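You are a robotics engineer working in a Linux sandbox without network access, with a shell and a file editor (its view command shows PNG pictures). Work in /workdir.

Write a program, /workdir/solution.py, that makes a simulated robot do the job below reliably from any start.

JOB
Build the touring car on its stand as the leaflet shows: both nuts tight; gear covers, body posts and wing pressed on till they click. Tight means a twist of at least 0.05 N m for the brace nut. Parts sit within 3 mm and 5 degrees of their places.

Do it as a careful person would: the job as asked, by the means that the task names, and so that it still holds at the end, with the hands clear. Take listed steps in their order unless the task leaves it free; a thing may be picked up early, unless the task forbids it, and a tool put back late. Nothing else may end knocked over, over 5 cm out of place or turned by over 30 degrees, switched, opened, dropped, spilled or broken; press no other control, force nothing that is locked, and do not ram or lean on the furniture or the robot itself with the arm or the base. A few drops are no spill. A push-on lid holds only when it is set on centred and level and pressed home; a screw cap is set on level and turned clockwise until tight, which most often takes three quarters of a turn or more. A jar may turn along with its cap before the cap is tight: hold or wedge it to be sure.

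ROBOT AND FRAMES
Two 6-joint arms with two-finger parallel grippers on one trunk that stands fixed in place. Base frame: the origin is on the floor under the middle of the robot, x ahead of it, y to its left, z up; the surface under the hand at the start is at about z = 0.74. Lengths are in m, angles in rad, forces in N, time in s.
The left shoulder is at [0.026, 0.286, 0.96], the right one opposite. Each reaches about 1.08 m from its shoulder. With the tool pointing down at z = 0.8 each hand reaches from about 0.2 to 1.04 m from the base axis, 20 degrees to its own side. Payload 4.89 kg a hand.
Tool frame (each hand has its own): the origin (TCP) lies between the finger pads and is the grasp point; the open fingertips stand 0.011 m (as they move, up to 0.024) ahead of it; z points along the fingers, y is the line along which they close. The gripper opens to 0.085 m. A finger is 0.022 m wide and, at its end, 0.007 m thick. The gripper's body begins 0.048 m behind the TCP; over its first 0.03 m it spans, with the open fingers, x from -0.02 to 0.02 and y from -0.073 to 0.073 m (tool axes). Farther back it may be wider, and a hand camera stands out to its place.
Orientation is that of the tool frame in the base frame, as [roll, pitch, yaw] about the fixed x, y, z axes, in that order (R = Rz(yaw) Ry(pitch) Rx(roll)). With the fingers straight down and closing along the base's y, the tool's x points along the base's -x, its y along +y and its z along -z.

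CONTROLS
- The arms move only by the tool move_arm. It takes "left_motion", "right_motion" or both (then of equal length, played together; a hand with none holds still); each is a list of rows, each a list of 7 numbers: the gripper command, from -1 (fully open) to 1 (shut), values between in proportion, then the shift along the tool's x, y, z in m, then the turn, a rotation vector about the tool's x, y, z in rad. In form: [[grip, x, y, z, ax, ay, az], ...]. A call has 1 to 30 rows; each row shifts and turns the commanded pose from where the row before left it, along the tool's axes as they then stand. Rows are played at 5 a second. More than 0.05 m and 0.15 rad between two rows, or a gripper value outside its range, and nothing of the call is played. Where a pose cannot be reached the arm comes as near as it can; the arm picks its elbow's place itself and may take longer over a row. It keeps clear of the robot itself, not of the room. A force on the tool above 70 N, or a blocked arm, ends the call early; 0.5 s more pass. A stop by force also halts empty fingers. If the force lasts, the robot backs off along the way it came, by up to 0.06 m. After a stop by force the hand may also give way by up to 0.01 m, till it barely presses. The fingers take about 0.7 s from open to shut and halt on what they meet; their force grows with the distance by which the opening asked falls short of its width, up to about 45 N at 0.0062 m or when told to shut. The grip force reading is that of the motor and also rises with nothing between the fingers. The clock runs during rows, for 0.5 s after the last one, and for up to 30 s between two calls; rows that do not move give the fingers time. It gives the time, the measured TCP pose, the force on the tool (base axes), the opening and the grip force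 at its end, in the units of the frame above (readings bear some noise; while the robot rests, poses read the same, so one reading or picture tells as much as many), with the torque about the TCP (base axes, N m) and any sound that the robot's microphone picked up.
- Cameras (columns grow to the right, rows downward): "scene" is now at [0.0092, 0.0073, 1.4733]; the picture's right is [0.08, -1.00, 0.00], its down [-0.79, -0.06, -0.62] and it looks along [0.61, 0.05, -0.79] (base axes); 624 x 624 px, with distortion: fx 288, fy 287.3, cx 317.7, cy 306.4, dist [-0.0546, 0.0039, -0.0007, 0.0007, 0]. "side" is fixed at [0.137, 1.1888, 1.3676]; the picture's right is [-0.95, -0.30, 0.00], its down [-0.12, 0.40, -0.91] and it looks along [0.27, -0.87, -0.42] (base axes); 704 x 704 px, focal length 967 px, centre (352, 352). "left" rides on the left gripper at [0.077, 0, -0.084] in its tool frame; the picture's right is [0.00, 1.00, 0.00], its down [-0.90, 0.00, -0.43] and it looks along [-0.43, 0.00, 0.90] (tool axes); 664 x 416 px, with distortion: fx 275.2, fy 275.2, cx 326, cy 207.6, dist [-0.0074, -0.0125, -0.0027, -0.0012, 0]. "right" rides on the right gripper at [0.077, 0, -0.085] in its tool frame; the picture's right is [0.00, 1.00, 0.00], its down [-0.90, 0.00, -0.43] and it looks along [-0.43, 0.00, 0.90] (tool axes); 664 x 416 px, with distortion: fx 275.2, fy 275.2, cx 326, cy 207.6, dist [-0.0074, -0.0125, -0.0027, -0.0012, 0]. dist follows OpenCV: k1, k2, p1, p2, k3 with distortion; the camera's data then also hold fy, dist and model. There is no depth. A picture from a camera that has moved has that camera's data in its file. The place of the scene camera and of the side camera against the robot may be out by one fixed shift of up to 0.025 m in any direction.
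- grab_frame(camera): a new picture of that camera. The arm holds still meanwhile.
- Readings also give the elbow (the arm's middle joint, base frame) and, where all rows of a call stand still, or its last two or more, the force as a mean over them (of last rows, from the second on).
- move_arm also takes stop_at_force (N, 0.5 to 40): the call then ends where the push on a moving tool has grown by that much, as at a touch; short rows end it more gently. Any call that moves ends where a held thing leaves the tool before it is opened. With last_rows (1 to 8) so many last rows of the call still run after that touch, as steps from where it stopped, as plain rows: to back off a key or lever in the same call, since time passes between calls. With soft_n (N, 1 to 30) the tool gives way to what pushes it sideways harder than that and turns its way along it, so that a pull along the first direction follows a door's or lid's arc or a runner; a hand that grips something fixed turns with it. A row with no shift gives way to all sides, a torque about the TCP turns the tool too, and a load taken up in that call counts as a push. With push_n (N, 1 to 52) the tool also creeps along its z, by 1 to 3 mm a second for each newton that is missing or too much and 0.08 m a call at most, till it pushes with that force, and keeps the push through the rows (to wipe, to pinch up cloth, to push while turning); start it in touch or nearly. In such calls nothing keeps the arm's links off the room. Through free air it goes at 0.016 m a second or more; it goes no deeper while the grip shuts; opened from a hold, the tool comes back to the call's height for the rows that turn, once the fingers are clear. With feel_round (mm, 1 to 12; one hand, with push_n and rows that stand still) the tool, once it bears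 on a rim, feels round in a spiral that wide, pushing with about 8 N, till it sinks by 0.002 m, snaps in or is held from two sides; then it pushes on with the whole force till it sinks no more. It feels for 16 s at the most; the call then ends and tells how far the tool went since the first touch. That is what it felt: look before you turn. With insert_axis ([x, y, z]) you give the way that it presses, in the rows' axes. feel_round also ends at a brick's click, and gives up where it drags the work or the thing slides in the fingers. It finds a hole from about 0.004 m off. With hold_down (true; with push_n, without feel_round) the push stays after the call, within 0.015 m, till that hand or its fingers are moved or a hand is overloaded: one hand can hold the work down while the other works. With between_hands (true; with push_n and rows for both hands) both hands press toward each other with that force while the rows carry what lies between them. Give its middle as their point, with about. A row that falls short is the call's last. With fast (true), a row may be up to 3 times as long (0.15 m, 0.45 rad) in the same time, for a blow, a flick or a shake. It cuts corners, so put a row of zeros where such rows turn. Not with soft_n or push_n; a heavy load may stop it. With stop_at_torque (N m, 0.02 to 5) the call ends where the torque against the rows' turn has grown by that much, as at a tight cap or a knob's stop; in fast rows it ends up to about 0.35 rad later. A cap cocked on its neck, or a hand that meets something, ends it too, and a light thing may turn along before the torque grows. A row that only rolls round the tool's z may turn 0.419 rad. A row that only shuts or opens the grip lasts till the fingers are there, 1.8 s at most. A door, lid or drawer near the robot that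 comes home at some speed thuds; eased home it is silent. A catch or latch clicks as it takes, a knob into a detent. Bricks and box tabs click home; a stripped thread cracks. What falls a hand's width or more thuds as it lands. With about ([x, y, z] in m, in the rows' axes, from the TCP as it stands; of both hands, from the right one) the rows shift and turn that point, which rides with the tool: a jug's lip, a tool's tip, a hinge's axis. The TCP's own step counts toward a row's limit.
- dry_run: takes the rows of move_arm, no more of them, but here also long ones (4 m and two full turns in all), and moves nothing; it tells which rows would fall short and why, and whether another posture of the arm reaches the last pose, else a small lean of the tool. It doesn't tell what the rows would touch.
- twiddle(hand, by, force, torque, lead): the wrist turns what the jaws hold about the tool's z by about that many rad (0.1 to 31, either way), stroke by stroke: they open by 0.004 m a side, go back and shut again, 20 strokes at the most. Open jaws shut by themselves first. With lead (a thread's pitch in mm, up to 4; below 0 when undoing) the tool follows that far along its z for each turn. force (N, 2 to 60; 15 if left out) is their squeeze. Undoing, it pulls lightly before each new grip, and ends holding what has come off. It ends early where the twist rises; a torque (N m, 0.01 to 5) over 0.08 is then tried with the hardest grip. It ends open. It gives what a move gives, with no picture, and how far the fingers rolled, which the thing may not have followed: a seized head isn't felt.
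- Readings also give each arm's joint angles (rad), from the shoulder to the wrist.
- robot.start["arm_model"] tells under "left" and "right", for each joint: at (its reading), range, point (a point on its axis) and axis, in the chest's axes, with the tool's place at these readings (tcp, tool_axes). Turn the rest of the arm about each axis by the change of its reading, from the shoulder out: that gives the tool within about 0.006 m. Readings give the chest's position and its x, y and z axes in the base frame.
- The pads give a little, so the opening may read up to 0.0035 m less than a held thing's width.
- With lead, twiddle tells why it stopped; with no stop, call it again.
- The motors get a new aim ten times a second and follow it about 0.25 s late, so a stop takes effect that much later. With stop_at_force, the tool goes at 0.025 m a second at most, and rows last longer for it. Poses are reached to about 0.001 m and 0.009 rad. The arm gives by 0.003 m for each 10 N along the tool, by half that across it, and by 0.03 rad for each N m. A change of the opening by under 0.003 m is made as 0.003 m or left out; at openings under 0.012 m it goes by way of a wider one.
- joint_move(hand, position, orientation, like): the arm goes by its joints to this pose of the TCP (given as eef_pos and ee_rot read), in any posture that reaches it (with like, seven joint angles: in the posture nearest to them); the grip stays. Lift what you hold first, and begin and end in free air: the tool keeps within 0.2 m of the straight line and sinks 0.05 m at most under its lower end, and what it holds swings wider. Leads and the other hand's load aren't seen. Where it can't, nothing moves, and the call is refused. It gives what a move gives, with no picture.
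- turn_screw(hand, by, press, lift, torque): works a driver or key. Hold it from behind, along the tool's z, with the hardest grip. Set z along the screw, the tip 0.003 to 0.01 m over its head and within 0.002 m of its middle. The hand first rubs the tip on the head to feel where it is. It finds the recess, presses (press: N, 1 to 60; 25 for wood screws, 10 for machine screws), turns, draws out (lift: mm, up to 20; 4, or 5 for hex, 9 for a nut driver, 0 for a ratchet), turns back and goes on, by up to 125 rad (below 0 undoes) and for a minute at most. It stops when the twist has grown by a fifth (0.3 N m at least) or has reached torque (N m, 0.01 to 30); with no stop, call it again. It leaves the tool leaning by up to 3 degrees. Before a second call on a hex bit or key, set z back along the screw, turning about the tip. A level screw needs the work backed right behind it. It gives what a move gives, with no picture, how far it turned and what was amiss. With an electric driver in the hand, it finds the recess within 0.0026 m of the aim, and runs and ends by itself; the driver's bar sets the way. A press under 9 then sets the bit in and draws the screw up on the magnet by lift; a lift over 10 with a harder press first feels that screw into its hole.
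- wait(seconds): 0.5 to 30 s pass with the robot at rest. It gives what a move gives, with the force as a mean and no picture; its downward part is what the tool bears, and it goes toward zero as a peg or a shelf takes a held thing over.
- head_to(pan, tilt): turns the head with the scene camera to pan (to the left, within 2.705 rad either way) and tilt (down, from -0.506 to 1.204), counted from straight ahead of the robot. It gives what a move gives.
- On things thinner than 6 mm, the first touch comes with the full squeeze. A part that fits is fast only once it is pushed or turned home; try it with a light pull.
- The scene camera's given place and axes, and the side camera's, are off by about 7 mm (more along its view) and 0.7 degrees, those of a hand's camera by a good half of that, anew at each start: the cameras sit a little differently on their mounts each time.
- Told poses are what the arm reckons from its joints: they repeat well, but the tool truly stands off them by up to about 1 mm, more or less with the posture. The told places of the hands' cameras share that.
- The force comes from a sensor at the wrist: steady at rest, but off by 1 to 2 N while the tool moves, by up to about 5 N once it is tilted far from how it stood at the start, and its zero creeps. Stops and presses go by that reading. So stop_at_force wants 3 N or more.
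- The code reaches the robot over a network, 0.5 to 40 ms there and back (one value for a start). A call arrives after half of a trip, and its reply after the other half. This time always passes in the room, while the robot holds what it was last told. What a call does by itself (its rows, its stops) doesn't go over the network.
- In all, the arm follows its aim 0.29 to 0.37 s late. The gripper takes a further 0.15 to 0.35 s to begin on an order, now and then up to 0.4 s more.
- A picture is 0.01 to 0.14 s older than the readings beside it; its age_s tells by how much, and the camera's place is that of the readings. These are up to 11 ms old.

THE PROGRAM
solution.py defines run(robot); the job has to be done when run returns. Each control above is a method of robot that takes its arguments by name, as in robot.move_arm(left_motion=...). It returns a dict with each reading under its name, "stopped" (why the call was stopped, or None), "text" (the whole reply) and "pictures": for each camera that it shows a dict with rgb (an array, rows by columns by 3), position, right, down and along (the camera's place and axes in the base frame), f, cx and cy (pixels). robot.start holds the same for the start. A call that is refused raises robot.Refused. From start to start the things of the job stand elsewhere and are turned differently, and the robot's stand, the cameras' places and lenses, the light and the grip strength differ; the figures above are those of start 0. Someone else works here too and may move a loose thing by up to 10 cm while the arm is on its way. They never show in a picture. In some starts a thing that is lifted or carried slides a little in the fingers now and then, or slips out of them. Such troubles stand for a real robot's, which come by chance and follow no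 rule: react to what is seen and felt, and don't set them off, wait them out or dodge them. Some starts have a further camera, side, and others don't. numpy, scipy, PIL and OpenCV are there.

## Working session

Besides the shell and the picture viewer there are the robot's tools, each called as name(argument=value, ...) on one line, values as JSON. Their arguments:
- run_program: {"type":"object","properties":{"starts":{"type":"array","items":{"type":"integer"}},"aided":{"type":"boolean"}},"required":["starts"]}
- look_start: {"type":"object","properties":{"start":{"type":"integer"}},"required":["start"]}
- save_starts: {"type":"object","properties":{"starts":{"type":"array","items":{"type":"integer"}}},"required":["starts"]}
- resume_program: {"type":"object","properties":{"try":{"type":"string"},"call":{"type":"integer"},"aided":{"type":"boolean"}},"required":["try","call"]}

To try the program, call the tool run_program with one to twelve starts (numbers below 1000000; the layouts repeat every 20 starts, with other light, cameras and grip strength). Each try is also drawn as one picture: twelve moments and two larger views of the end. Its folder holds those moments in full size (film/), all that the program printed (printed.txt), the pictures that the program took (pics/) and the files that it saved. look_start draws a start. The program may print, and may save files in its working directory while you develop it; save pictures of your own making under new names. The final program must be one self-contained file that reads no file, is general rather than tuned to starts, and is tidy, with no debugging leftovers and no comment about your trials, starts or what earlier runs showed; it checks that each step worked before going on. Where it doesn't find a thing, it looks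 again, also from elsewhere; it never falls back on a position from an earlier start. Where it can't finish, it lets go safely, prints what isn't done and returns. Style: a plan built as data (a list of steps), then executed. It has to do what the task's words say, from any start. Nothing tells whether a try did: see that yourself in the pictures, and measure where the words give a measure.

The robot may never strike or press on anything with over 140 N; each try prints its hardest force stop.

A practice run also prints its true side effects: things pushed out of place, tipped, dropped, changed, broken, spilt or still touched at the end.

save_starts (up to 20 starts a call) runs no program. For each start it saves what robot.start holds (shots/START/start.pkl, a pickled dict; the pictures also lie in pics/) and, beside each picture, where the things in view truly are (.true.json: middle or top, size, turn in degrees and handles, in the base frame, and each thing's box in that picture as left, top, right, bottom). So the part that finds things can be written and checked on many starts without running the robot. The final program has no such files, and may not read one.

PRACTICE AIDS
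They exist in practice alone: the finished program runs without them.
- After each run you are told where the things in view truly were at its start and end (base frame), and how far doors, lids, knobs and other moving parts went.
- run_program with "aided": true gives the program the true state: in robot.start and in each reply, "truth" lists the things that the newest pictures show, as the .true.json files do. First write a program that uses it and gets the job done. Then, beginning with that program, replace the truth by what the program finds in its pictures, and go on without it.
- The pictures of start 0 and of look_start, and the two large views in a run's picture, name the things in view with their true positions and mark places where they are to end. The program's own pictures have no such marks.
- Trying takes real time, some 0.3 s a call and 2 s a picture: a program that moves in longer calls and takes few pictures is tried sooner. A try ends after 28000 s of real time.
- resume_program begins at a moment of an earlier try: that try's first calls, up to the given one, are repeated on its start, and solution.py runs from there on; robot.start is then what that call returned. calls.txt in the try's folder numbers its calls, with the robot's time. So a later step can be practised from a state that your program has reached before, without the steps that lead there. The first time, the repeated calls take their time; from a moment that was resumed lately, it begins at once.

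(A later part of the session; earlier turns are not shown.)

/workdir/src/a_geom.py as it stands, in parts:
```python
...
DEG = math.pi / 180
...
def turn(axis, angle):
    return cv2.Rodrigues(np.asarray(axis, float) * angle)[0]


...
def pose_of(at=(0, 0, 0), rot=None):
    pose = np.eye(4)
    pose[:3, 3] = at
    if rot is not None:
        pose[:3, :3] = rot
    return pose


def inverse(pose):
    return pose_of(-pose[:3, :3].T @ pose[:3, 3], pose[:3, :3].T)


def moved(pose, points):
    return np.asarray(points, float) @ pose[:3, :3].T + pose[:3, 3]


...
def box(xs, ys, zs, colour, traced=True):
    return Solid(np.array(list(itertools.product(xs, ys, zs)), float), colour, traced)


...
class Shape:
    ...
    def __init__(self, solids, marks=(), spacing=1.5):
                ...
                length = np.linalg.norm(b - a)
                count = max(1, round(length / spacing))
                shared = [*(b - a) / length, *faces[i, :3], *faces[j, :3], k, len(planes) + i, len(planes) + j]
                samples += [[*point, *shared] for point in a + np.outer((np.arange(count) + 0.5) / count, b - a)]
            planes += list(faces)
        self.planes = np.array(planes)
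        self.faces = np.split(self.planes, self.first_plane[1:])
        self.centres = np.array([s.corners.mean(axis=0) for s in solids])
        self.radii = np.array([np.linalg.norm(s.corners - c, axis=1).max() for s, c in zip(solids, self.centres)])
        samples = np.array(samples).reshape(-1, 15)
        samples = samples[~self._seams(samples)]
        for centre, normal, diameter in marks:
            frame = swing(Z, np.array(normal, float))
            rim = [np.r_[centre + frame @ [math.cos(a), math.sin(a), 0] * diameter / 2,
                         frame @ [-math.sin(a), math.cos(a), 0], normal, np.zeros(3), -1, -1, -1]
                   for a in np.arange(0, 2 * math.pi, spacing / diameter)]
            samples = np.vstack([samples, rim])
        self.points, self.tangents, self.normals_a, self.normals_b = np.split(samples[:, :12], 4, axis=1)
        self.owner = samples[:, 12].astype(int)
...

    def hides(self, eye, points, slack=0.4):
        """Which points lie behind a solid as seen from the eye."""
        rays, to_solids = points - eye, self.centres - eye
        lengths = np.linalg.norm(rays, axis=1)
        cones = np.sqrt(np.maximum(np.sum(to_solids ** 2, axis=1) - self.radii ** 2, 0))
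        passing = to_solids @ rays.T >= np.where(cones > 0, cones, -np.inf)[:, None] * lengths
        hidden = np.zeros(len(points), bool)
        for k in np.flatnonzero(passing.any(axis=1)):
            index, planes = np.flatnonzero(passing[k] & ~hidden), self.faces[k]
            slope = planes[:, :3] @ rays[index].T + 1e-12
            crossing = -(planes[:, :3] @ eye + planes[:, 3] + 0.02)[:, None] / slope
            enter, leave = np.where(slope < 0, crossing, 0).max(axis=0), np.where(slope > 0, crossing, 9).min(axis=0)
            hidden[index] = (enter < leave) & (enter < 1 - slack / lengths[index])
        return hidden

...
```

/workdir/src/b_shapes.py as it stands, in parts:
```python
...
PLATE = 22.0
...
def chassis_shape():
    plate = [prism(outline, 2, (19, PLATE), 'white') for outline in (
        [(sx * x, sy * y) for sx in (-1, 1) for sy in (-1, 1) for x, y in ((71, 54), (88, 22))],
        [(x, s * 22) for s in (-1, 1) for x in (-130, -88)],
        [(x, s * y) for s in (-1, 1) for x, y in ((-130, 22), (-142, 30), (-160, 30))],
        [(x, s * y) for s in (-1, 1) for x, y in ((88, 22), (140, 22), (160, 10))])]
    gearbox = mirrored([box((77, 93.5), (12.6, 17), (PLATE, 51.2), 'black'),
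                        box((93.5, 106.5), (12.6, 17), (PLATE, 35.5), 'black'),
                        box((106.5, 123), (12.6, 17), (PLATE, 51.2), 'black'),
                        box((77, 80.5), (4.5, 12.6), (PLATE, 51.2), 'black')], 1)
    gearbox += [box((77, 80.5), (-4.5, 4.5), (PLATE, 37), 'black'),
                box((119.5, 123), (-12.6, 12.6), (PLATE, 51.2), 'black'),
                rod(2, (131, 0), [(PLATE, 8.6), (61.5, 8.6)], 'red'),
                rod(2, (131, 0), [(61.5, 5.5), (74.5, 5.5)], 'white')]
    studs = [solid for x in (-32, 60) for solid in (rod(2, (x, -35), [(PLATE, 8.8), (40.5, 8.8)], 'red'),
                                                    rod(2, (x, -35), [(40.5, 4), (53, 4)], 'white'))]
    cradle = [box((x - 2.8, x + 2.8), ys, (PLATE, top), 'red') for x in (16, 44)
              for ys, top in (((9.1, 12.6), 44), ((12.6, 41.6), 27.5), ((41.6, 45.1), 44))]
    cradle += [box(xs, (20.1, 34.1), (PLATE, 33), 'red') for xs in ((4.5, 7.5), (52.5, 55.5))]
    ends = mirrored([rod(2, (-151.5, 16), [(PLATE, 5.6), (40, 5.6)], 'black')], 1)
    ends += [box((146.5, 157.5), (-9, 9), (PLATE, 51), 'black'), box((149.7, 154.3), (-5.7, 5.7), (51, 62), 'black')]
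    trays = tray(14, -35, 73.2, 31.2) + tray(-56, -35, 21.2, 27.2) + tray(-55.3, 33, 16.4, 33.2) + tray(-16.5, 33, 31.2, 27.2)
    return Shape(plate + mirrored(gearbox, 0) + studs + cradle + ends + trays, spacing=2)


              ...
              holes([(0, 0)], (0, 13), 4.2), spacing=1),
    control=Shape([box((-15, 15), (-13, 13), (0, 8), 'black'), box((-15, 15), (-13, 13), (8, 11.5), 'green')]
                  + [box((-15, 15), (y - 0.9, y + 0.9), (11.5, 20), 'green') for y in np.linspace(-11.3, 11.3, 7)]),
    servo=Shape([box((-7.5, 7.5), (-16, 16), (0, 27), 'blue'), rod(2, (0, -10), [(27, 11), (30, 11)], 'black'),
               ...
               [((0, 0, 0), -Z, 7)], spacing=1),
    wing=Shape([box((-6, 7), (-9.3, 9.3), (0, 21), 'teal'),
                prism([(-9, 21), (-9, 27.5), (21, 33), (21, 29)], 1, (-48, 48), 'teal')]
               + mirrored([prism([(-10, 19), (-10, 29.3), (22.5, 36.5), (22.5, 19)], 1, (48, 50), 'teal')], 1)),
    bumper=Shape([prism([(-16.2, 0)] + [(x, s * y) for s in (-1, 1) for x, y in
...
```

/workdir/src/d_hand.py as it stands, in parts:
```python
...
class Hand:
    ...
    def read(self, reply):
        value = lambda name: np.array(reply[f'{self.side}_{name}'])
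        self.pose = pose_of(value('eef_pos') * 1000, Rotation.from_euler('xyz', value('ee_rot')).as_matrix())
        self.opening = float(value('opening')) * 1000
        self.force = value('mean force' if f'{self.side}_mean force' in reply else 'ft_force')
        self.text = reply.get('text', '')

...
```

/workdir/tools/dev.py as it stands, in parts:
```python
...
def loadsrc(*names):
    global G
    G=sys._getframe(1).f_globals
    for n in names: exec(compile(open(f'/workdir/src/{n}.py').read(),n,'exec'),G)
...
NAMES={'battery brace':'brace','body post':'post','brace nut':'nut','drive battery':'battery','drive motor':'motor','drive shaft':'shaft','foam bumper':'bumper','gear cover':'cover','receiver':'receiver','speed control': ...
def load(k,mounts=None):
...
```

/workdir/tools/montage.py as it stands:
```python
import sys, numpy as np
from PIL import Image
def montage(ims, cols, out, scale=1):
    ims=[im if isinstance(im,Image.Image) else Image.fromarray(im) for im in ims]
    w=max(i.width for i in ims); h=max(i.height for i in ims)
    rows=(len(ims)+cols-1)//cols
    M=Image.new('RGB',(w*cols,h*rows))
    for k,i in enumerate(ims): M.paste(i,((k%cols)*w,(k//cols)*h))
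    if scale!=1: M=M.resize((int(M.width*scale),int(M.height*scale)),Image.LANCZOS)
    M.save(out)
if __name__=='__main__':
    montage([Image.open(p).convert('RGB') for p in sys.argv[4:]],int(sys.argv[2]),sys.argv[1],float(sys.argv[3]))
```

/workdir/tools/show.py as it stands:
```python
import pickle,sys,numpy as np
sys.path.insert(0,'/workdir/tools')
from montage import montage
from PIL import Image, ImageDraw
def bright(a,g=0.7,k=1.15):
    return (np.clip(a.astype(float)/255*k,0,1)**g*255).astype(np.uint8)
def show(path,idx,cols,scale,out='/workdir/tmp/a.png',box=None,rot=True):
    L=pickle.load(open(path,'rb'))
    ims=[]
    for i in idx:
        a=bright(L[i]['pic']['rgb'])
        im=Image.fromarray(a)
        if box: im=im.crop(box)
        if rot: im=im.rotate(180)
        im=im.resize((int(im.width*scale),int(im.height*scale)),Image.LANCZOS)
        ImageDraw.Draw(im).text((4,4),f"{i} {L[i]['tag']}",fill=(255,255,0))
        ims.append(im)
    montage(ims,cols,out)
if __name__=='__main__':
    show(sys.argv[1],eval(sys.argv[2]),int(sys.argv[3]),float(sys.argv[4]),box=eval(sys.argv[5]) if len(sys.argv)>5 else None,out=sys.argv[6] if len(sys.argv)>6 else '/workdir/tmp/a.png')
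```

View /workdir/start0/pics/000_side.png

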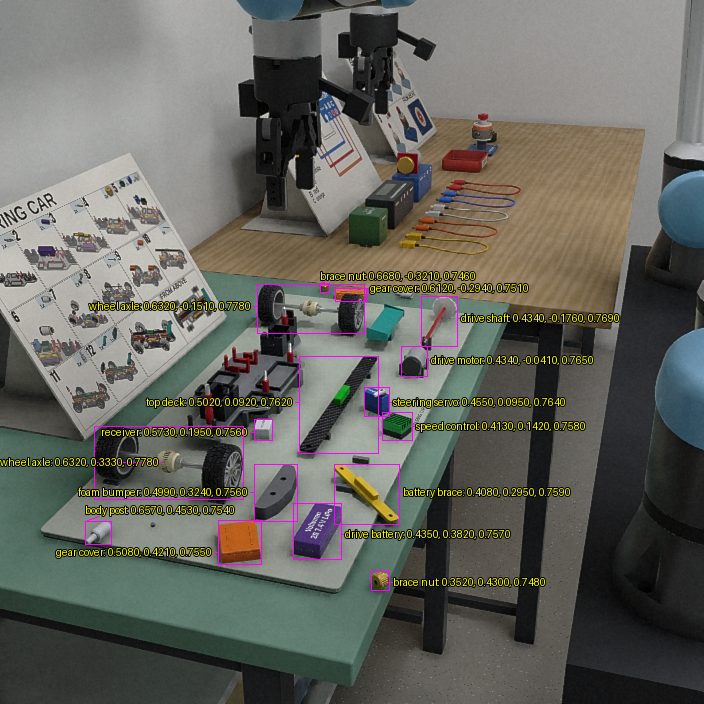

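```bash
cd /workdir; ls old pics runs tmp data | head -150; cat old/x_hand.py; cat old/e8.py
```

```text
data:
found0.pkl
found1.pkl
found10.pkl
found11.pkl
found12.pkl
found13.pkl
found14.pkl
found15.pkl
found16.pkl
found17.pkl
found18.pkl
found19.pkl
found2.pkl
found3.pkl
found4.pkl
found5.pkl
found6.pkl
found7.pkl
found8.pkl
found9.pkl
mounts.pkl
s0.pkl
s1.pkl
s10.pkl
s11.pkl
s12.pkl
s13.pkl
s14.pkl
s15.pkl
s16.pkl
s17.pkl
s18.pkl
s19.pkl
s2.pkl
s3.pkl
s4.pkl
s5.pkl
s6.pkl
s7.pkl
s8.pkl
s9.pkl

old:
e1.py
e2.py
e3.py
e4.py
e5.py
e6.py
e7.py
e8.py
explib.py
t_chassis.py
t_parts.py
t_view.py
view.py
x_hand.py

pics:

runs:
002_start1
003_start0
004_start16
005_start16
006_start16
007_start16
007_start3
007_start5
008_start16
009_start16
010_start16
011_start0
011_start1
011_start2
011_start3
011_start4
011_start5
011_start6
011_start7
011_start8
011_start9
012_start10
012_start11
012_start12
012_start13
012_start14
012_start15
012_start16
012_start17
012_start18
012_start19
012_start7

tmp:
a.png
b.png
cal0.py
col.pkl
f1.py
f2.py
f3.py
left_a.png
o1.txt
o2.txt
obs.pkl
t1.py
t2.py
t3.py
t4.py
t5.py
t6.py
t7.py
t8.py
t9.py
import pickle, time
DOWN = np.diag([-1.0, 1.0, -1.0])
def tip_z(w): return 11 + math.sqrt(57.5 ** 2 - (w / 2 - 5.5) ** 2) - 44
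class H:
    log = []
    def __init__(s, robot, side):
        s.robot, s.side = robot, side
        s.read(robot.start); s.aim = s.pose; s.grip = -1 if s.opening > 84 else 1 if s.r[side + '_grip_force'] > 10 else 1 - s.opening / 42.5
        m = {'left': -1, 'right': 1}[side]
        s.base = np.array([60, -420 * m, 960.]); s.off = 134 * m
    def read(s, r):
        s.r = r; h = s.side
        s.pose = pose_of(np.array(r[h + '_eef_pos']) * 1e3, Rotation.from_euler('xyz', r[h + '_ee_rot']).as_matrix())
        s.opening = r[h + '_opening'] * 1e3; s.force = np.array(r.get(h + '_mean force', r[h + '_ft_force']))
    def frame(s, p, z):
        w = p - 242 * z - s.base
        a = math.atan2(w[1], w[0]) - math.asin(s.off / math.hypot(w[0], w[1]))
        n = np.array([-math.sin(a), math.cos(a), 0]); x = -unit(np.cross(z, n))
        return np.c_[x, np.cross(z, x), z]
    def roll(s, P):
        return heading(s.frame(P[:3, 3], P[:3, 2]).T @ P[:3, :3])
    def line(s, a, b, step=40, tr=0.13):
        ra, rb = s.roll(a), s.roll(b); sw = rotvec(swing(a[:3, 2], b[:3, 2]))
        n = max(1, math.ceil(max(np.linalg.norm(b[:3, 3] - a[:3, 3]) / step, (abs(rb - ra) + np.linalg.norm(sw)) / tr * 1.0 + np.linalg.norm(b[:3, 3] - a[:3, 3]) / 60)))
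        out = []
        for t in np.arange(1, n + 1) / n:
            p = a[:3, 3] + t * (b[:3, 3] - a[:3, 3]); out.append(pose_of(p, s.frame(p, turn(sw, t) @ a[:3, 2]) @ turn(Z, ra + t * (rb - ra))))
        return out
    def play(s, poses, say=None, **k):
        for i in range(0, len(poses), 30):
            rows = []
            for P in poses[i:i + 30]:
                d = offset(s.aim, P); rows.append([float(s.grip), *map(float, d[:3] / 1e3), *map(float, d[3:])]); s.aim = P
            r = s.robot.move_arm(**{s.side + '_motion': rows}, **k); s.read(r)
            err = s.pose[:3, 3] - s.aim[:3, 3]
            if say or r['stopped']: s.say(say, err)
            if r['stopped'] or 'push_n' in k or 'soft_n' in k: s.aim = s.pose; break
            if np.linalg.norm(err) < 1.5: s.aim = nudged(s.aim, 0.2 * offset(s.aim, s.pose))
        return r
    def say(s, t, err=None):
        r = s.r; h = s.side
        extra = [l for l in r['text'].split('\n') if not l.startswith(('left', 'right', 'chest', 'head', 'clock'))]
        print(f"{t}: t{r['clock']} p{s.pose[:3, 3].round(1)} e{None if err is None else err.round(1)} F{s.force.round(1)} T{r[h + '_wrist_torque']} w{s.opening:.1f} g{r[h + '_grip_force']}", (r['stopped'] or '')[:20], [x[:150] for x in extra if not x.startswith('stopped in')] or '', [k for k in r if 'sound' in k] or '')
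    def go(s, *goals, still=1, say=None, step=40, **k):
        P = []; a = s.aim
        for g in goals: P += s.line(a, g, step); a = g
        return s.play(P + [a] * still, say, **k)
    def width(s, w, say=None):
        s.grip = float(np.clip(1 - w / 42.5, -1, 1)); return s.play([s.aim] * 3, say)
    def snap(s, tag):
        r = s.robot.grab_frame(camera=s.side)
        H.log.append(dict(tag=tag, cam=s.side, pic=r['pictures'][s.side], read={k: v for k, v in s.r.items() if k not in ('pictures', 'arm_model')}, truth=r.get('truth')))
    def over(s, P, z=880):
        up = lambda Q: shifted(Q, Z * max(0, z - Q[2, 3]))
        return s.go(up(s.aim), up(P), P)
def P6(x, y, z, yaw, tilt=0, roll=0): return pose_of((x, y, z), Rotation.from_euler('xyz', [roll, tilt, yaw], degrees=True).as_matrix())
def grasp(tip, close, w, along=-Z):
    y = unit(np.array(close, float)); z = unit(np.array(along, float))
    return pose_of(np.array(tip) - z * tip_z(w), np.c_[np.cross(y, z), y, z])
def flip(G): return G @ pose_of(rot=turn(Z, math.pi))
def save(): pickle.dump(H.log, open('log.pkl', 'wb'))
CAR = P6(682, -108, 748, -90)
def pick(h, name, at, G, w, goal=None, margin=10):
    if goal is not None and max(abs(h.roll(at @ G)), abs(h.roll(goal @ G))) > max(abs(h.roll(at @ flip(G))), abs(h.roll(goal @ flip(G)))): G = flip(G)
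    h.width(w + margin)
    h.over(shifted(at @ G, 40 * Z)); h.snap(name + ' pre')
    h.go(shifted(at @ G, (tip_z(w) - tip_z(w + margin)) * 0 * Z), stop_at_force=8, say=name + ' down')
    h.width(0, name + ' shut'); h.snap(name + ' shut')
    h.go(shifted(h.aim, 40 * Z), still=3, say=name + ' lifted'); h.snap(name + ' lifted')
    return G
def put(h, name, goal, G, w, hover=12, force=8, beyond=4, let=True):
    h.over(shifted(goal @ G, hover * Z)); h.play([h.aim] * 2, name + ' hover'); h.snap(name + ' hover')
    h.go(shifted(goal @ G, -beyond * Z), step=2, still=0, stop_at_force=force, say=name + ' in')
    h.play([h.aim] * 3, name + ' rest')
    print('    off goal', (h.pose[:3, 3] - (goal @ G)[:3, 3]).round(1))
    if let:
        h.width(w + 7, name + ' open'); h.go(shifted(h.aim, 35 * Z)); h.snap(name + ' done')
CAR = P6(681.7, -107.2, 748, -90)
def press(h, name, top, close, force=32):
    h.width(0)
    G = grasp(top, close, 0)
    if abs(h.roll(G)) > abs(h.roll(flip(G))): G = flip(G)
    h.over(shifted(G, 6 * Z)); h.snap(name + ' over')
    h.go(shifted(G, -10 * Z), step=2, still=0, stop_at_force=4, say=name + ' touch')
    z0 = h.pose[2, 3]; print('   top at', z0 - tip_z(0) - 748)
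    for k in range(9):
        h.aim = shifted(h.aim, 0 * Z)
        r = h.play([shifted(h.aim, -1 * Z), shifted(h.aim, -2 * Z)] + [shifted(h.aim, -2 * Z)] * 2, name + ' push')
        if h.force[2] > force or 'click' in r['text']: break
    h.snap(name + ' pressed')
    h.go(shifted(h.aim, 40 * Z)); h.snap(name + ' done')
def run(robot):
    L, R = H(robot, 'left'), H(robot, 'right')
    try:
        R.play([R.aim] * 15, 'cover push', push_n=30); R.snap('cover pushed')
        print(R.r['text'][-300:])
        R.width(48, 'open'); R.go(shifted(R.aim, 35 * Z)); R.snap('cover done')
        R.go(shifted(R.aim, 100 * Z), pose_of((400, -700, 1100), DOWN))
        goal = CAR @ pose_of((-100, 0, 46))
        L.go(pose_of((600, 250, 950), DOWN))
        G = pick(L, 'cover', P6(785.8, 236.8, 746.5, -164.9, -11.8, -4.5), grasp((0, 0, 4), Y, 40), 40, goal)
        put(L, 'cover', goal, G, 40, hover=14)
        press(L, 'cover', moved(CAR, (-100, 0, 61)), X)
        goal = CAR @ pose_of((0, 0, 61.5))
        G = pick(L, 'deck', P6(552, -108.2, 756, -90), grasp((0, 0, 4.5), Y, 9), 9, goal)
        put(L, 'deck', goal, G, 9, hover=18)
        ax = unit(np.array([14.5, -4.9, 0])); at = pose_of((464, 251.2, 754.5), np.c_[Z, np.cross(ax, Z), ax])
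        al = -unit(X + Z); G = grasp((-5.3 + 7.8, 0, 15 - 7.8), Y, 13, al)
        goal = CAR @ pose_of((-131, 0, 64.5), turn(Z, -100 * DEG))
        G = pick(L, 'post', at, G, 13, goal)
        put(L, 'post', goal, G, 13, hover=16, force=5)
        press(L, 'post', moved(CAR, (-131, 0, 100)), X)
        goal = CAR @ pose_of((-151.5, 0, 22))
        G = pick(L, 'bumper', P6(552.5, 123.8, 748, 0), grasp((-1.7, -25, 5), X, 25.4), 25.4, goal)
        L.over(shifted(CAR @ pose_of((-157, 0, 44)) @ G, 0 * Z), z=900); L.snap('bumper via')
        L.go(CAR @ pose_of((-151.5, 0, 43)) @ G, still=2); L.snap('bumper hover')
        L.go(shifted(goal @ G, -4 * Z), step=2, still=0, stop_at_force=8, say='bumper in'); print('    off goal', (L.pose[:3, 3] - (goal @ G)[:3, 3]).round(1))
        L.width(31, 'open'); L.go(shifted(L.aim, 45 * Z)); L.snap('bumper done')
        L.go(shifted(L.aim, 100 * Z), pose_of((400, 600, 1100), DOWN))
        goal = CAR @ pose_of((152, 0, 51))
        R.go(pose_of((550, -340, 950), DOWN))
        G = pick(R, 'wing', P6(549, -340.4, 748, 0), grasp((5, -22, 17), X, 30), 30, goal)
        R.go(shifted(R.aim, 60 * Z), pose_of((600, -150, 950), DOWN))
        L.width(85); L.go(pose_of((600, 100, 1000), DOWN))
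        cam = pose_of((76.9, 0, -84.75), np.array([[0, 1, 0], [-0.9026, 0, -0.4304], [-0.4304, 0, 0.9026]]).T)
        def look(h, tgt, az, el, dist):
            a, l = az * DEG, el * DEG; hor = np.array([math.cos(a), math.sin(a), 0]); al = hor * math.sin(l) - Z * math.cos(l); dn = hor * math.cos(l) + Z * math.sin(l)
            U, _, Vt = np.linalg.svd(np.c_[np.cross(dn, al), dn, al] @ cam[:3, :3].T); Rt = U @ Vt
            return pose_of(np.array(tgt) - al * dist - Rt @ cam[:3, 3], Rt)
        L.go(look(L, (600, -150, 930), -90, 90, 210), still=2)
        for t, y in ((0, 0), (0, 90), (0, -90), (55, -90), (55, 0), (55, 90)):
            R.go(pose_of((600, -150, 950), turn(X, t * DEG) @ turn(Z, y * DEG) @ DOWN), still=2); L.r = R.r; L.snap('wing under')
        L.go(pose_of((600, 200, 1000), DOWN), pose_of((400, 600, 1100), DOWN))
        R.go(pose_of((600, -200, 950), DOWN))
        put(R, 'wing', goal, G, 30, hover=16)
        press(R, 'wing', moved(CAR, (153, 0, 84)), X)
    finally:
        save()
```

```bash
cd /workdir; python - <<'E'
import re
p='src/a_geom.py'; s=open(p).read()
s=s.replace('''        self.radii = np.array([np.linalg.norm(s.corners - c, axis=1).max() for s, c in zip(solids, self.centres)])
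''','''        self.radii = np.array([np.linalg.norm(s.corners - c, axis=1).max() for s, c in zip(solids, self.centres)])
        self.bounds = np.array([(s.corners.min(axis=0), s.corners.max(axis=0)) for s in solids])
''')
s=s.replace('''    def hides(self, eye, points, slack=0.4):''','''    def nearest(self, points, limit):
        """The least of these distances, or the limit."""
        points = points[((points > self.low - limit) & (points < self.high + limit)).all(axis=1)]
        least = limit
        if len(points):
            close = (self.bounds[:, 0] < points.max(axis=0) + limit) & (self.bounds[:, 1] > points.min(axis=0) - limit)
            for k in np.flatnonzero(close.all(axis=1)):
                near = points[((points > self.bounds[k, 0] - limit) & (points < self.bounds[k, 1] + limit)).all(axis=1)]
                least = (near @ self.faces[k][:, :3].T + self.faces[k][:, 3]).max(axis=1).min(initial=least)
        return least

    def hides(self, eye, points, slack=0.4):''')
s+='''

def gap(shape, pose, things, limit):
    """The least distance, up to the limit, between the shape at that pose and the things (shape, pose)."""
    least = limit
    for other, at in things:
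        between = inverse(at) @ pose
        corners = moved(between, shape.corners)
        if least > 0 and (corners.min(axis=0) < other.high + least).all() and (corners.max(axis=0) > other.low - least).all():
            least = other.nearest(np.vstack([corners, moved(between, shape.points)]), least)
            least = shape.nearest(moved(inverse(between), other.points), least) if least > 0 else least
    return least
'''
open(p,'w').write(s)
p='src/b_shapes.py'; s=open(p).read()
s=s.replace("(19, PLATE), 'white')","(18.4, PLATE), 'white')").replace("((71, 54), (88, 22))","((70.6, 54), (87.6, 22))").replace("for x in (-130, -88)]","for x in (-130, -87.6)]").replace("((88, 22), (140, 22), (160, 10))","((87.6, 22), (140, 22), (160, 10))")
s=s.replace("(12.6, 17)","(12.2, 17)").replace("(4.5, 12.6)","(4.5, 12.2)").replace("(119.5, 123), (-12.6, 12.6)","(120, 123), (-12.2, 12.2)").replace("51.2)","51.5)")
s=s.replace("[(PLATE, 8.6), (61.5, 8.6)]","[(PLATE, 9), (61.5, 9)]").replace("[(PLATE, 8.8), (40.5, 8.8)]","[(PLATE, 9), (40.3, 9)]").replace("[(40.5, 4), (53, 4)]","[(40.3, 4), (53, 4)]").replace("(146.5, 157.5)","(146.2, 157.8)")
s=s.replace("(0, 8), 'black'), box((-15, 15), (-13, 13), (8, 11.5)","(0, 8.5), 'black'), box((-15, 15), (-13, 13), (8.5, 11.5)").replace("np.linspace(-11.3, 11.3, 7)","np.linspace(-11.6, 11.6, 7)")
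s=s.replace("box((-6, 7), (-9.3, 9.3), (0, 21), 'teal')","box((-5.6, 7), (-9.3, 9.3), (0, 21), 'teal')").replace("[(-10, 19), (-10, 29.3), (22.5, 36.5), (22.5, 19)]","[(-10, 18.7), (-10, 29.6), (22.5, 36.8), (22.5, 18.7)]")
open(p,'w').write(s)
E
cat > tmp/t10.py <<'E'
import sys; sys.path.insert(0,'/workdir/tools')
from dev import *
loadsrc('a_geom','b_shapes','c_kinds','d_hand','c_view','e_find')
for k in KINDS.values(): print(k.name,[u.round(2).tolist() for u in k.ups],len(k.shape.points))
for k in range(20):
    D=pickle.load(open(f'data/s{k}.pkl','rb')); car=pose_of(D['C'],turn(Z,-90*DEG))
    out=[]
    for n,p,sc in pickle.load(open(f'data/found{k}.pkl','rb')):
        if n in('wing',): q=inverse(car)@p; out.append(f'{n} {q[:3,3].round().astype(int).tolist()} up{p[2,:3].round(2).tolist()}')
    for t in D['things']:
        if t['tilt']>3 and NAMES[t['name']]!='post': out.append(f"{NAMES[t['name']]} {moved(inverse(car),np.array(t['centre'])*1e3).round().astype(int).tolist()} t{t['tilt']}")
    print(k,'; '.join(out))
E
OMP_NUM_THREADS=1 python tmp/t10.py
```

```text
axle [[0.0, 0.0, 1.0], [-0.0, 1.0, -0.0], [0.0, -1.0, 0.0]] 4532
deck [[0.0, 0.0, 1.0], [-0.0, 0.86, -0.51], [-0.0, -0.0, -1.0]] 816
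shaft [[0.0, 0.0, 1.0], [1.0, -0.0, -0.0], [-1.0, -0.0, 0.0]] 2352
battery [[0.0, 0.0, 1.0], [-0.0, 1.0, -0.0], [-1.0, 0.0, 0.0], [0.0, 0.0, -1.0]] 456
wing [[0.0, 0.0, 1.0], [-0.0, 1.0, 0.0], [1.0, -0.0, 0.0], [0.0, 0.42, 0.91], [-1.0, -0.0, -0.0], [0.22, -0.0, -0.98], [0.0, -1.0, 0.0], [-0.0, -0.42, 0.91], [-0.77, 0.0, 0.64]] 748
cover [[0.0, 0.0, 1.0], [1.0, -0.0, -0.0], [-0.0, 1.0, -0.0], [0.0, 0.0, -1.0]] 544
brace [[0.0, 0.0, 1.0], [-0.0, 0.94, -0.35], [-0.0, -0.0, -1.0]] 560
servo [[0.0, 0.0, 1.0], [0.0, -0.24, -0.97], [-1.0, 0.0, 0.0], [0.97, -0.0, 0.24], [0.47, 0.88, -0.0], [0.0, 1.0, 0.0], [-0.0, -1.0, 0.0]] 368
control [[0.0, 0.0, 1.0], [0.0, 0.0, -1.0], [-0.0, 1.0, -0.0], [-1.0, 0.0, 0.0]] 1048
motor [[0.0, 0.0, 1.0], [1.0, 0.0, -0.0], [-1.0, -0.0, 0.0]] 1184
bumper [[0.0, 0.0, 1.0], [-1.0, 0.0, 0.0], [0.99, -0.13, -0.0], [0.99, 0.13, 0.0], [0.0, 0.0, -1.0]] 521
nut [[0.0, 0.0, 1.0], [-0.7, 0.09, 0.71], [0.99, 0.13, 0.0], [0.0, 0.0, -1.0]] 510
receiver [[0.0, 0.0, 1.0], [-0.0, 1.0, -0.0], [-1.0, 0.0, 0.0], [0.0, 0.0, -1.0]] 220
post [[0.0, 0.0, 1.0], [0.61, 0.79, -0.0], [-0.0, 0.0, -1.0]] 868
0 wing [232, -133, 0] up[-0.0, -0.0, 1.0]; brace [-203, -224, 11] t12; motor [133, -198, 17] t4; shaft [268, -198, 21] t15; nut [-338, -280, 0] t90; cover [386, -20, 3] t10
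1 wing [393, 23, -10] up[-0.0, -0.0, 1.0]; brace [-187, -227, 9] t35; motor [133, -198, 17] t4; shaft [268, -198, 21] t15; cover [-372, 105, 3] t9; cover [376, -70, 4] t12
2 wing [411, -164, -8] up[-0.03, -0.0, 1.0]; motor [82, -212, 14] t11; axle [235, -36, 30] t14; shaft [268, -198, 21] t15; nut [-380, -182, 0] t90; cover [-347, 99, 4] t12
3 wing [232, -133, 0] up[0.0, -0.0, 1.0]; motor [133, -198, 17] t4; shaft [268, -198, 21] t15; cover [-379, -169, 4] t12
4 wing [232, -133, 0] up[-0.0, 0.0, 1.0]; motor [133, -198, 17] t4; shaft [268, -198, 21] t15
5 wing [232, -133, 0] up[-0.0, 0.0, 1.0]; motor [133, -198, 17] t4; shaft [268, -198, 21] t15
6 wing [419, -100, -8] up[-0.03, 0.0, 1.0]; motor [133, -198, 17] t4; shaft [268, -198, 21] t15; nut [373, 6, 0] t23; cover [-327, 109, 4] t11
7 wing [232, -133, 1] up[-0.0, 0.0, 1.0]; shaft [268, -198, 21] t15; cover [368, -46, 6] t14
8 wing [232, -132, -1] up[0.03, 0.01, 1.0]; motor [133, -198, 17] t4; shaft [268, -198, 21] t15
9 wing [232, -134, -1] up[0.0, -0.0, 1.0]; brace [-98, -212, 11] t6; motor [133, -198, 17] t4; shaft [268, -198, 21] t15; nut [374, -91, 0] t55
10 wing [232, -133, 0] up[-0.0, -0.0, 1.0]; brace [-95, -195, 11] t5; motor [133, -198, 17] t4; shaft [268, -198, 21] t15; cover [-367, 109, 3] t10
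11 wing [425, -68, -9] up[-0.0, -0.0, 1.0]; motor [133, -198, 17] t4; shaft [268, -198, 21] t15
12 wing [267, -127, 0] up[-0.0, 0.0, 1.0]; motor [37, -195, 14] t7; shaft [268, -198, 21] t15; cover [379, -117, 3] t14
13 wing [220, -117, 0] up[0.0, 0.0, 1.0]; motor [133, -198, 17] t4; shaft [268, -198, 21] t15; nut [-402, 38, -2] t180; cover [-349, 103, 4] t11
14 wing [424, -97, -9] up[-0.0, 0.0, 1.0]; brace [-144, -175, 10] t4; shaft [268, -198, 21] t15
15 wing [233, -133, -1] up[-0.0, -0.0, 1.0]; motor [133, -198, 17] t4; shaft [268, -198, 21] t15
16 wing [232, -121, -2] up[-0.0, -0.0, 1.0]; brace [-156, -223, 10] t10; axle [-337, -9, 30] t116; axle [267, 49, 30] t4; shaft [268, -198, 21] t15; cover [-345, 105, 5] t12; cover [389, -29, 3] t9
17 wing [233, -133, -1] up[-0.0, -0.0, 1.0]; brace [-174, -215, 12] t6; motor [133, -198, 17] t4; shaft [268, -198, 21] t15
18 wing [232, -132, -1] up[-0.0, -0.0, 1.0]; motor [133, -198, 17] t4; shaft [268, -198, 21] t15
19 wing [312, -118, 0] up[-0.0, 0.0, 1.0]; axle [243, 17, 30] t7; shaft [268, -198, 21] t15; cover [-368, -5, 6] t21; cover [392, 62, 3] t8
```

```bash
cd /workdir; cat tools/montage.py; cat > tmp/t11.py <<'E'
import sys; sys.path.insert(0,'/workdir/tools')
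from dev import *
ims=[]
for k in (1,2,3,6,7,11,13,14,19):
    D=pickle.load(open(f'data/s{k}.pkl','rb')); im=Image.fromarray(np.asarray(D['start']['pictures']['scene']['rgb'],np.uint8)).crop((0,100,624,460)); ImageDraw.Draw(im).text((3,3),str(k),fill=(255,255,0)); ims.append(im)
montage(ims,3,'tmp/a.png')
E
python tmp/t11.py
```

```text
import sys, numpy as np
from PIL import Image
def montage(ims, cols, out, scale=1):
    ims=[im if isinstance(im,Image.Image) else Image.fromarray(im) for im in ims]
    w=max(i.width for i in ims); h=max(i.height for i in ims)
    rows=(len(ims)+cols-1)//cols
    M=Image.new('RGB',(w*cols,h*rows))
    for k,i in enumerate(ims): M.paste(i,((k%cols)*w,(k//cols)*h))
    if scale!=1: M=M.resize((int(M.width*scale),int(M.height*scale)),Image.LANCZOS)
    M.save(out)
if __name__=='__main__':
    montage([Image.open(p).convert('RGB') for p in sys.argv[4:]],int(sys.argv[2]),sys.argv[1],float(sys.argv[3]))
```

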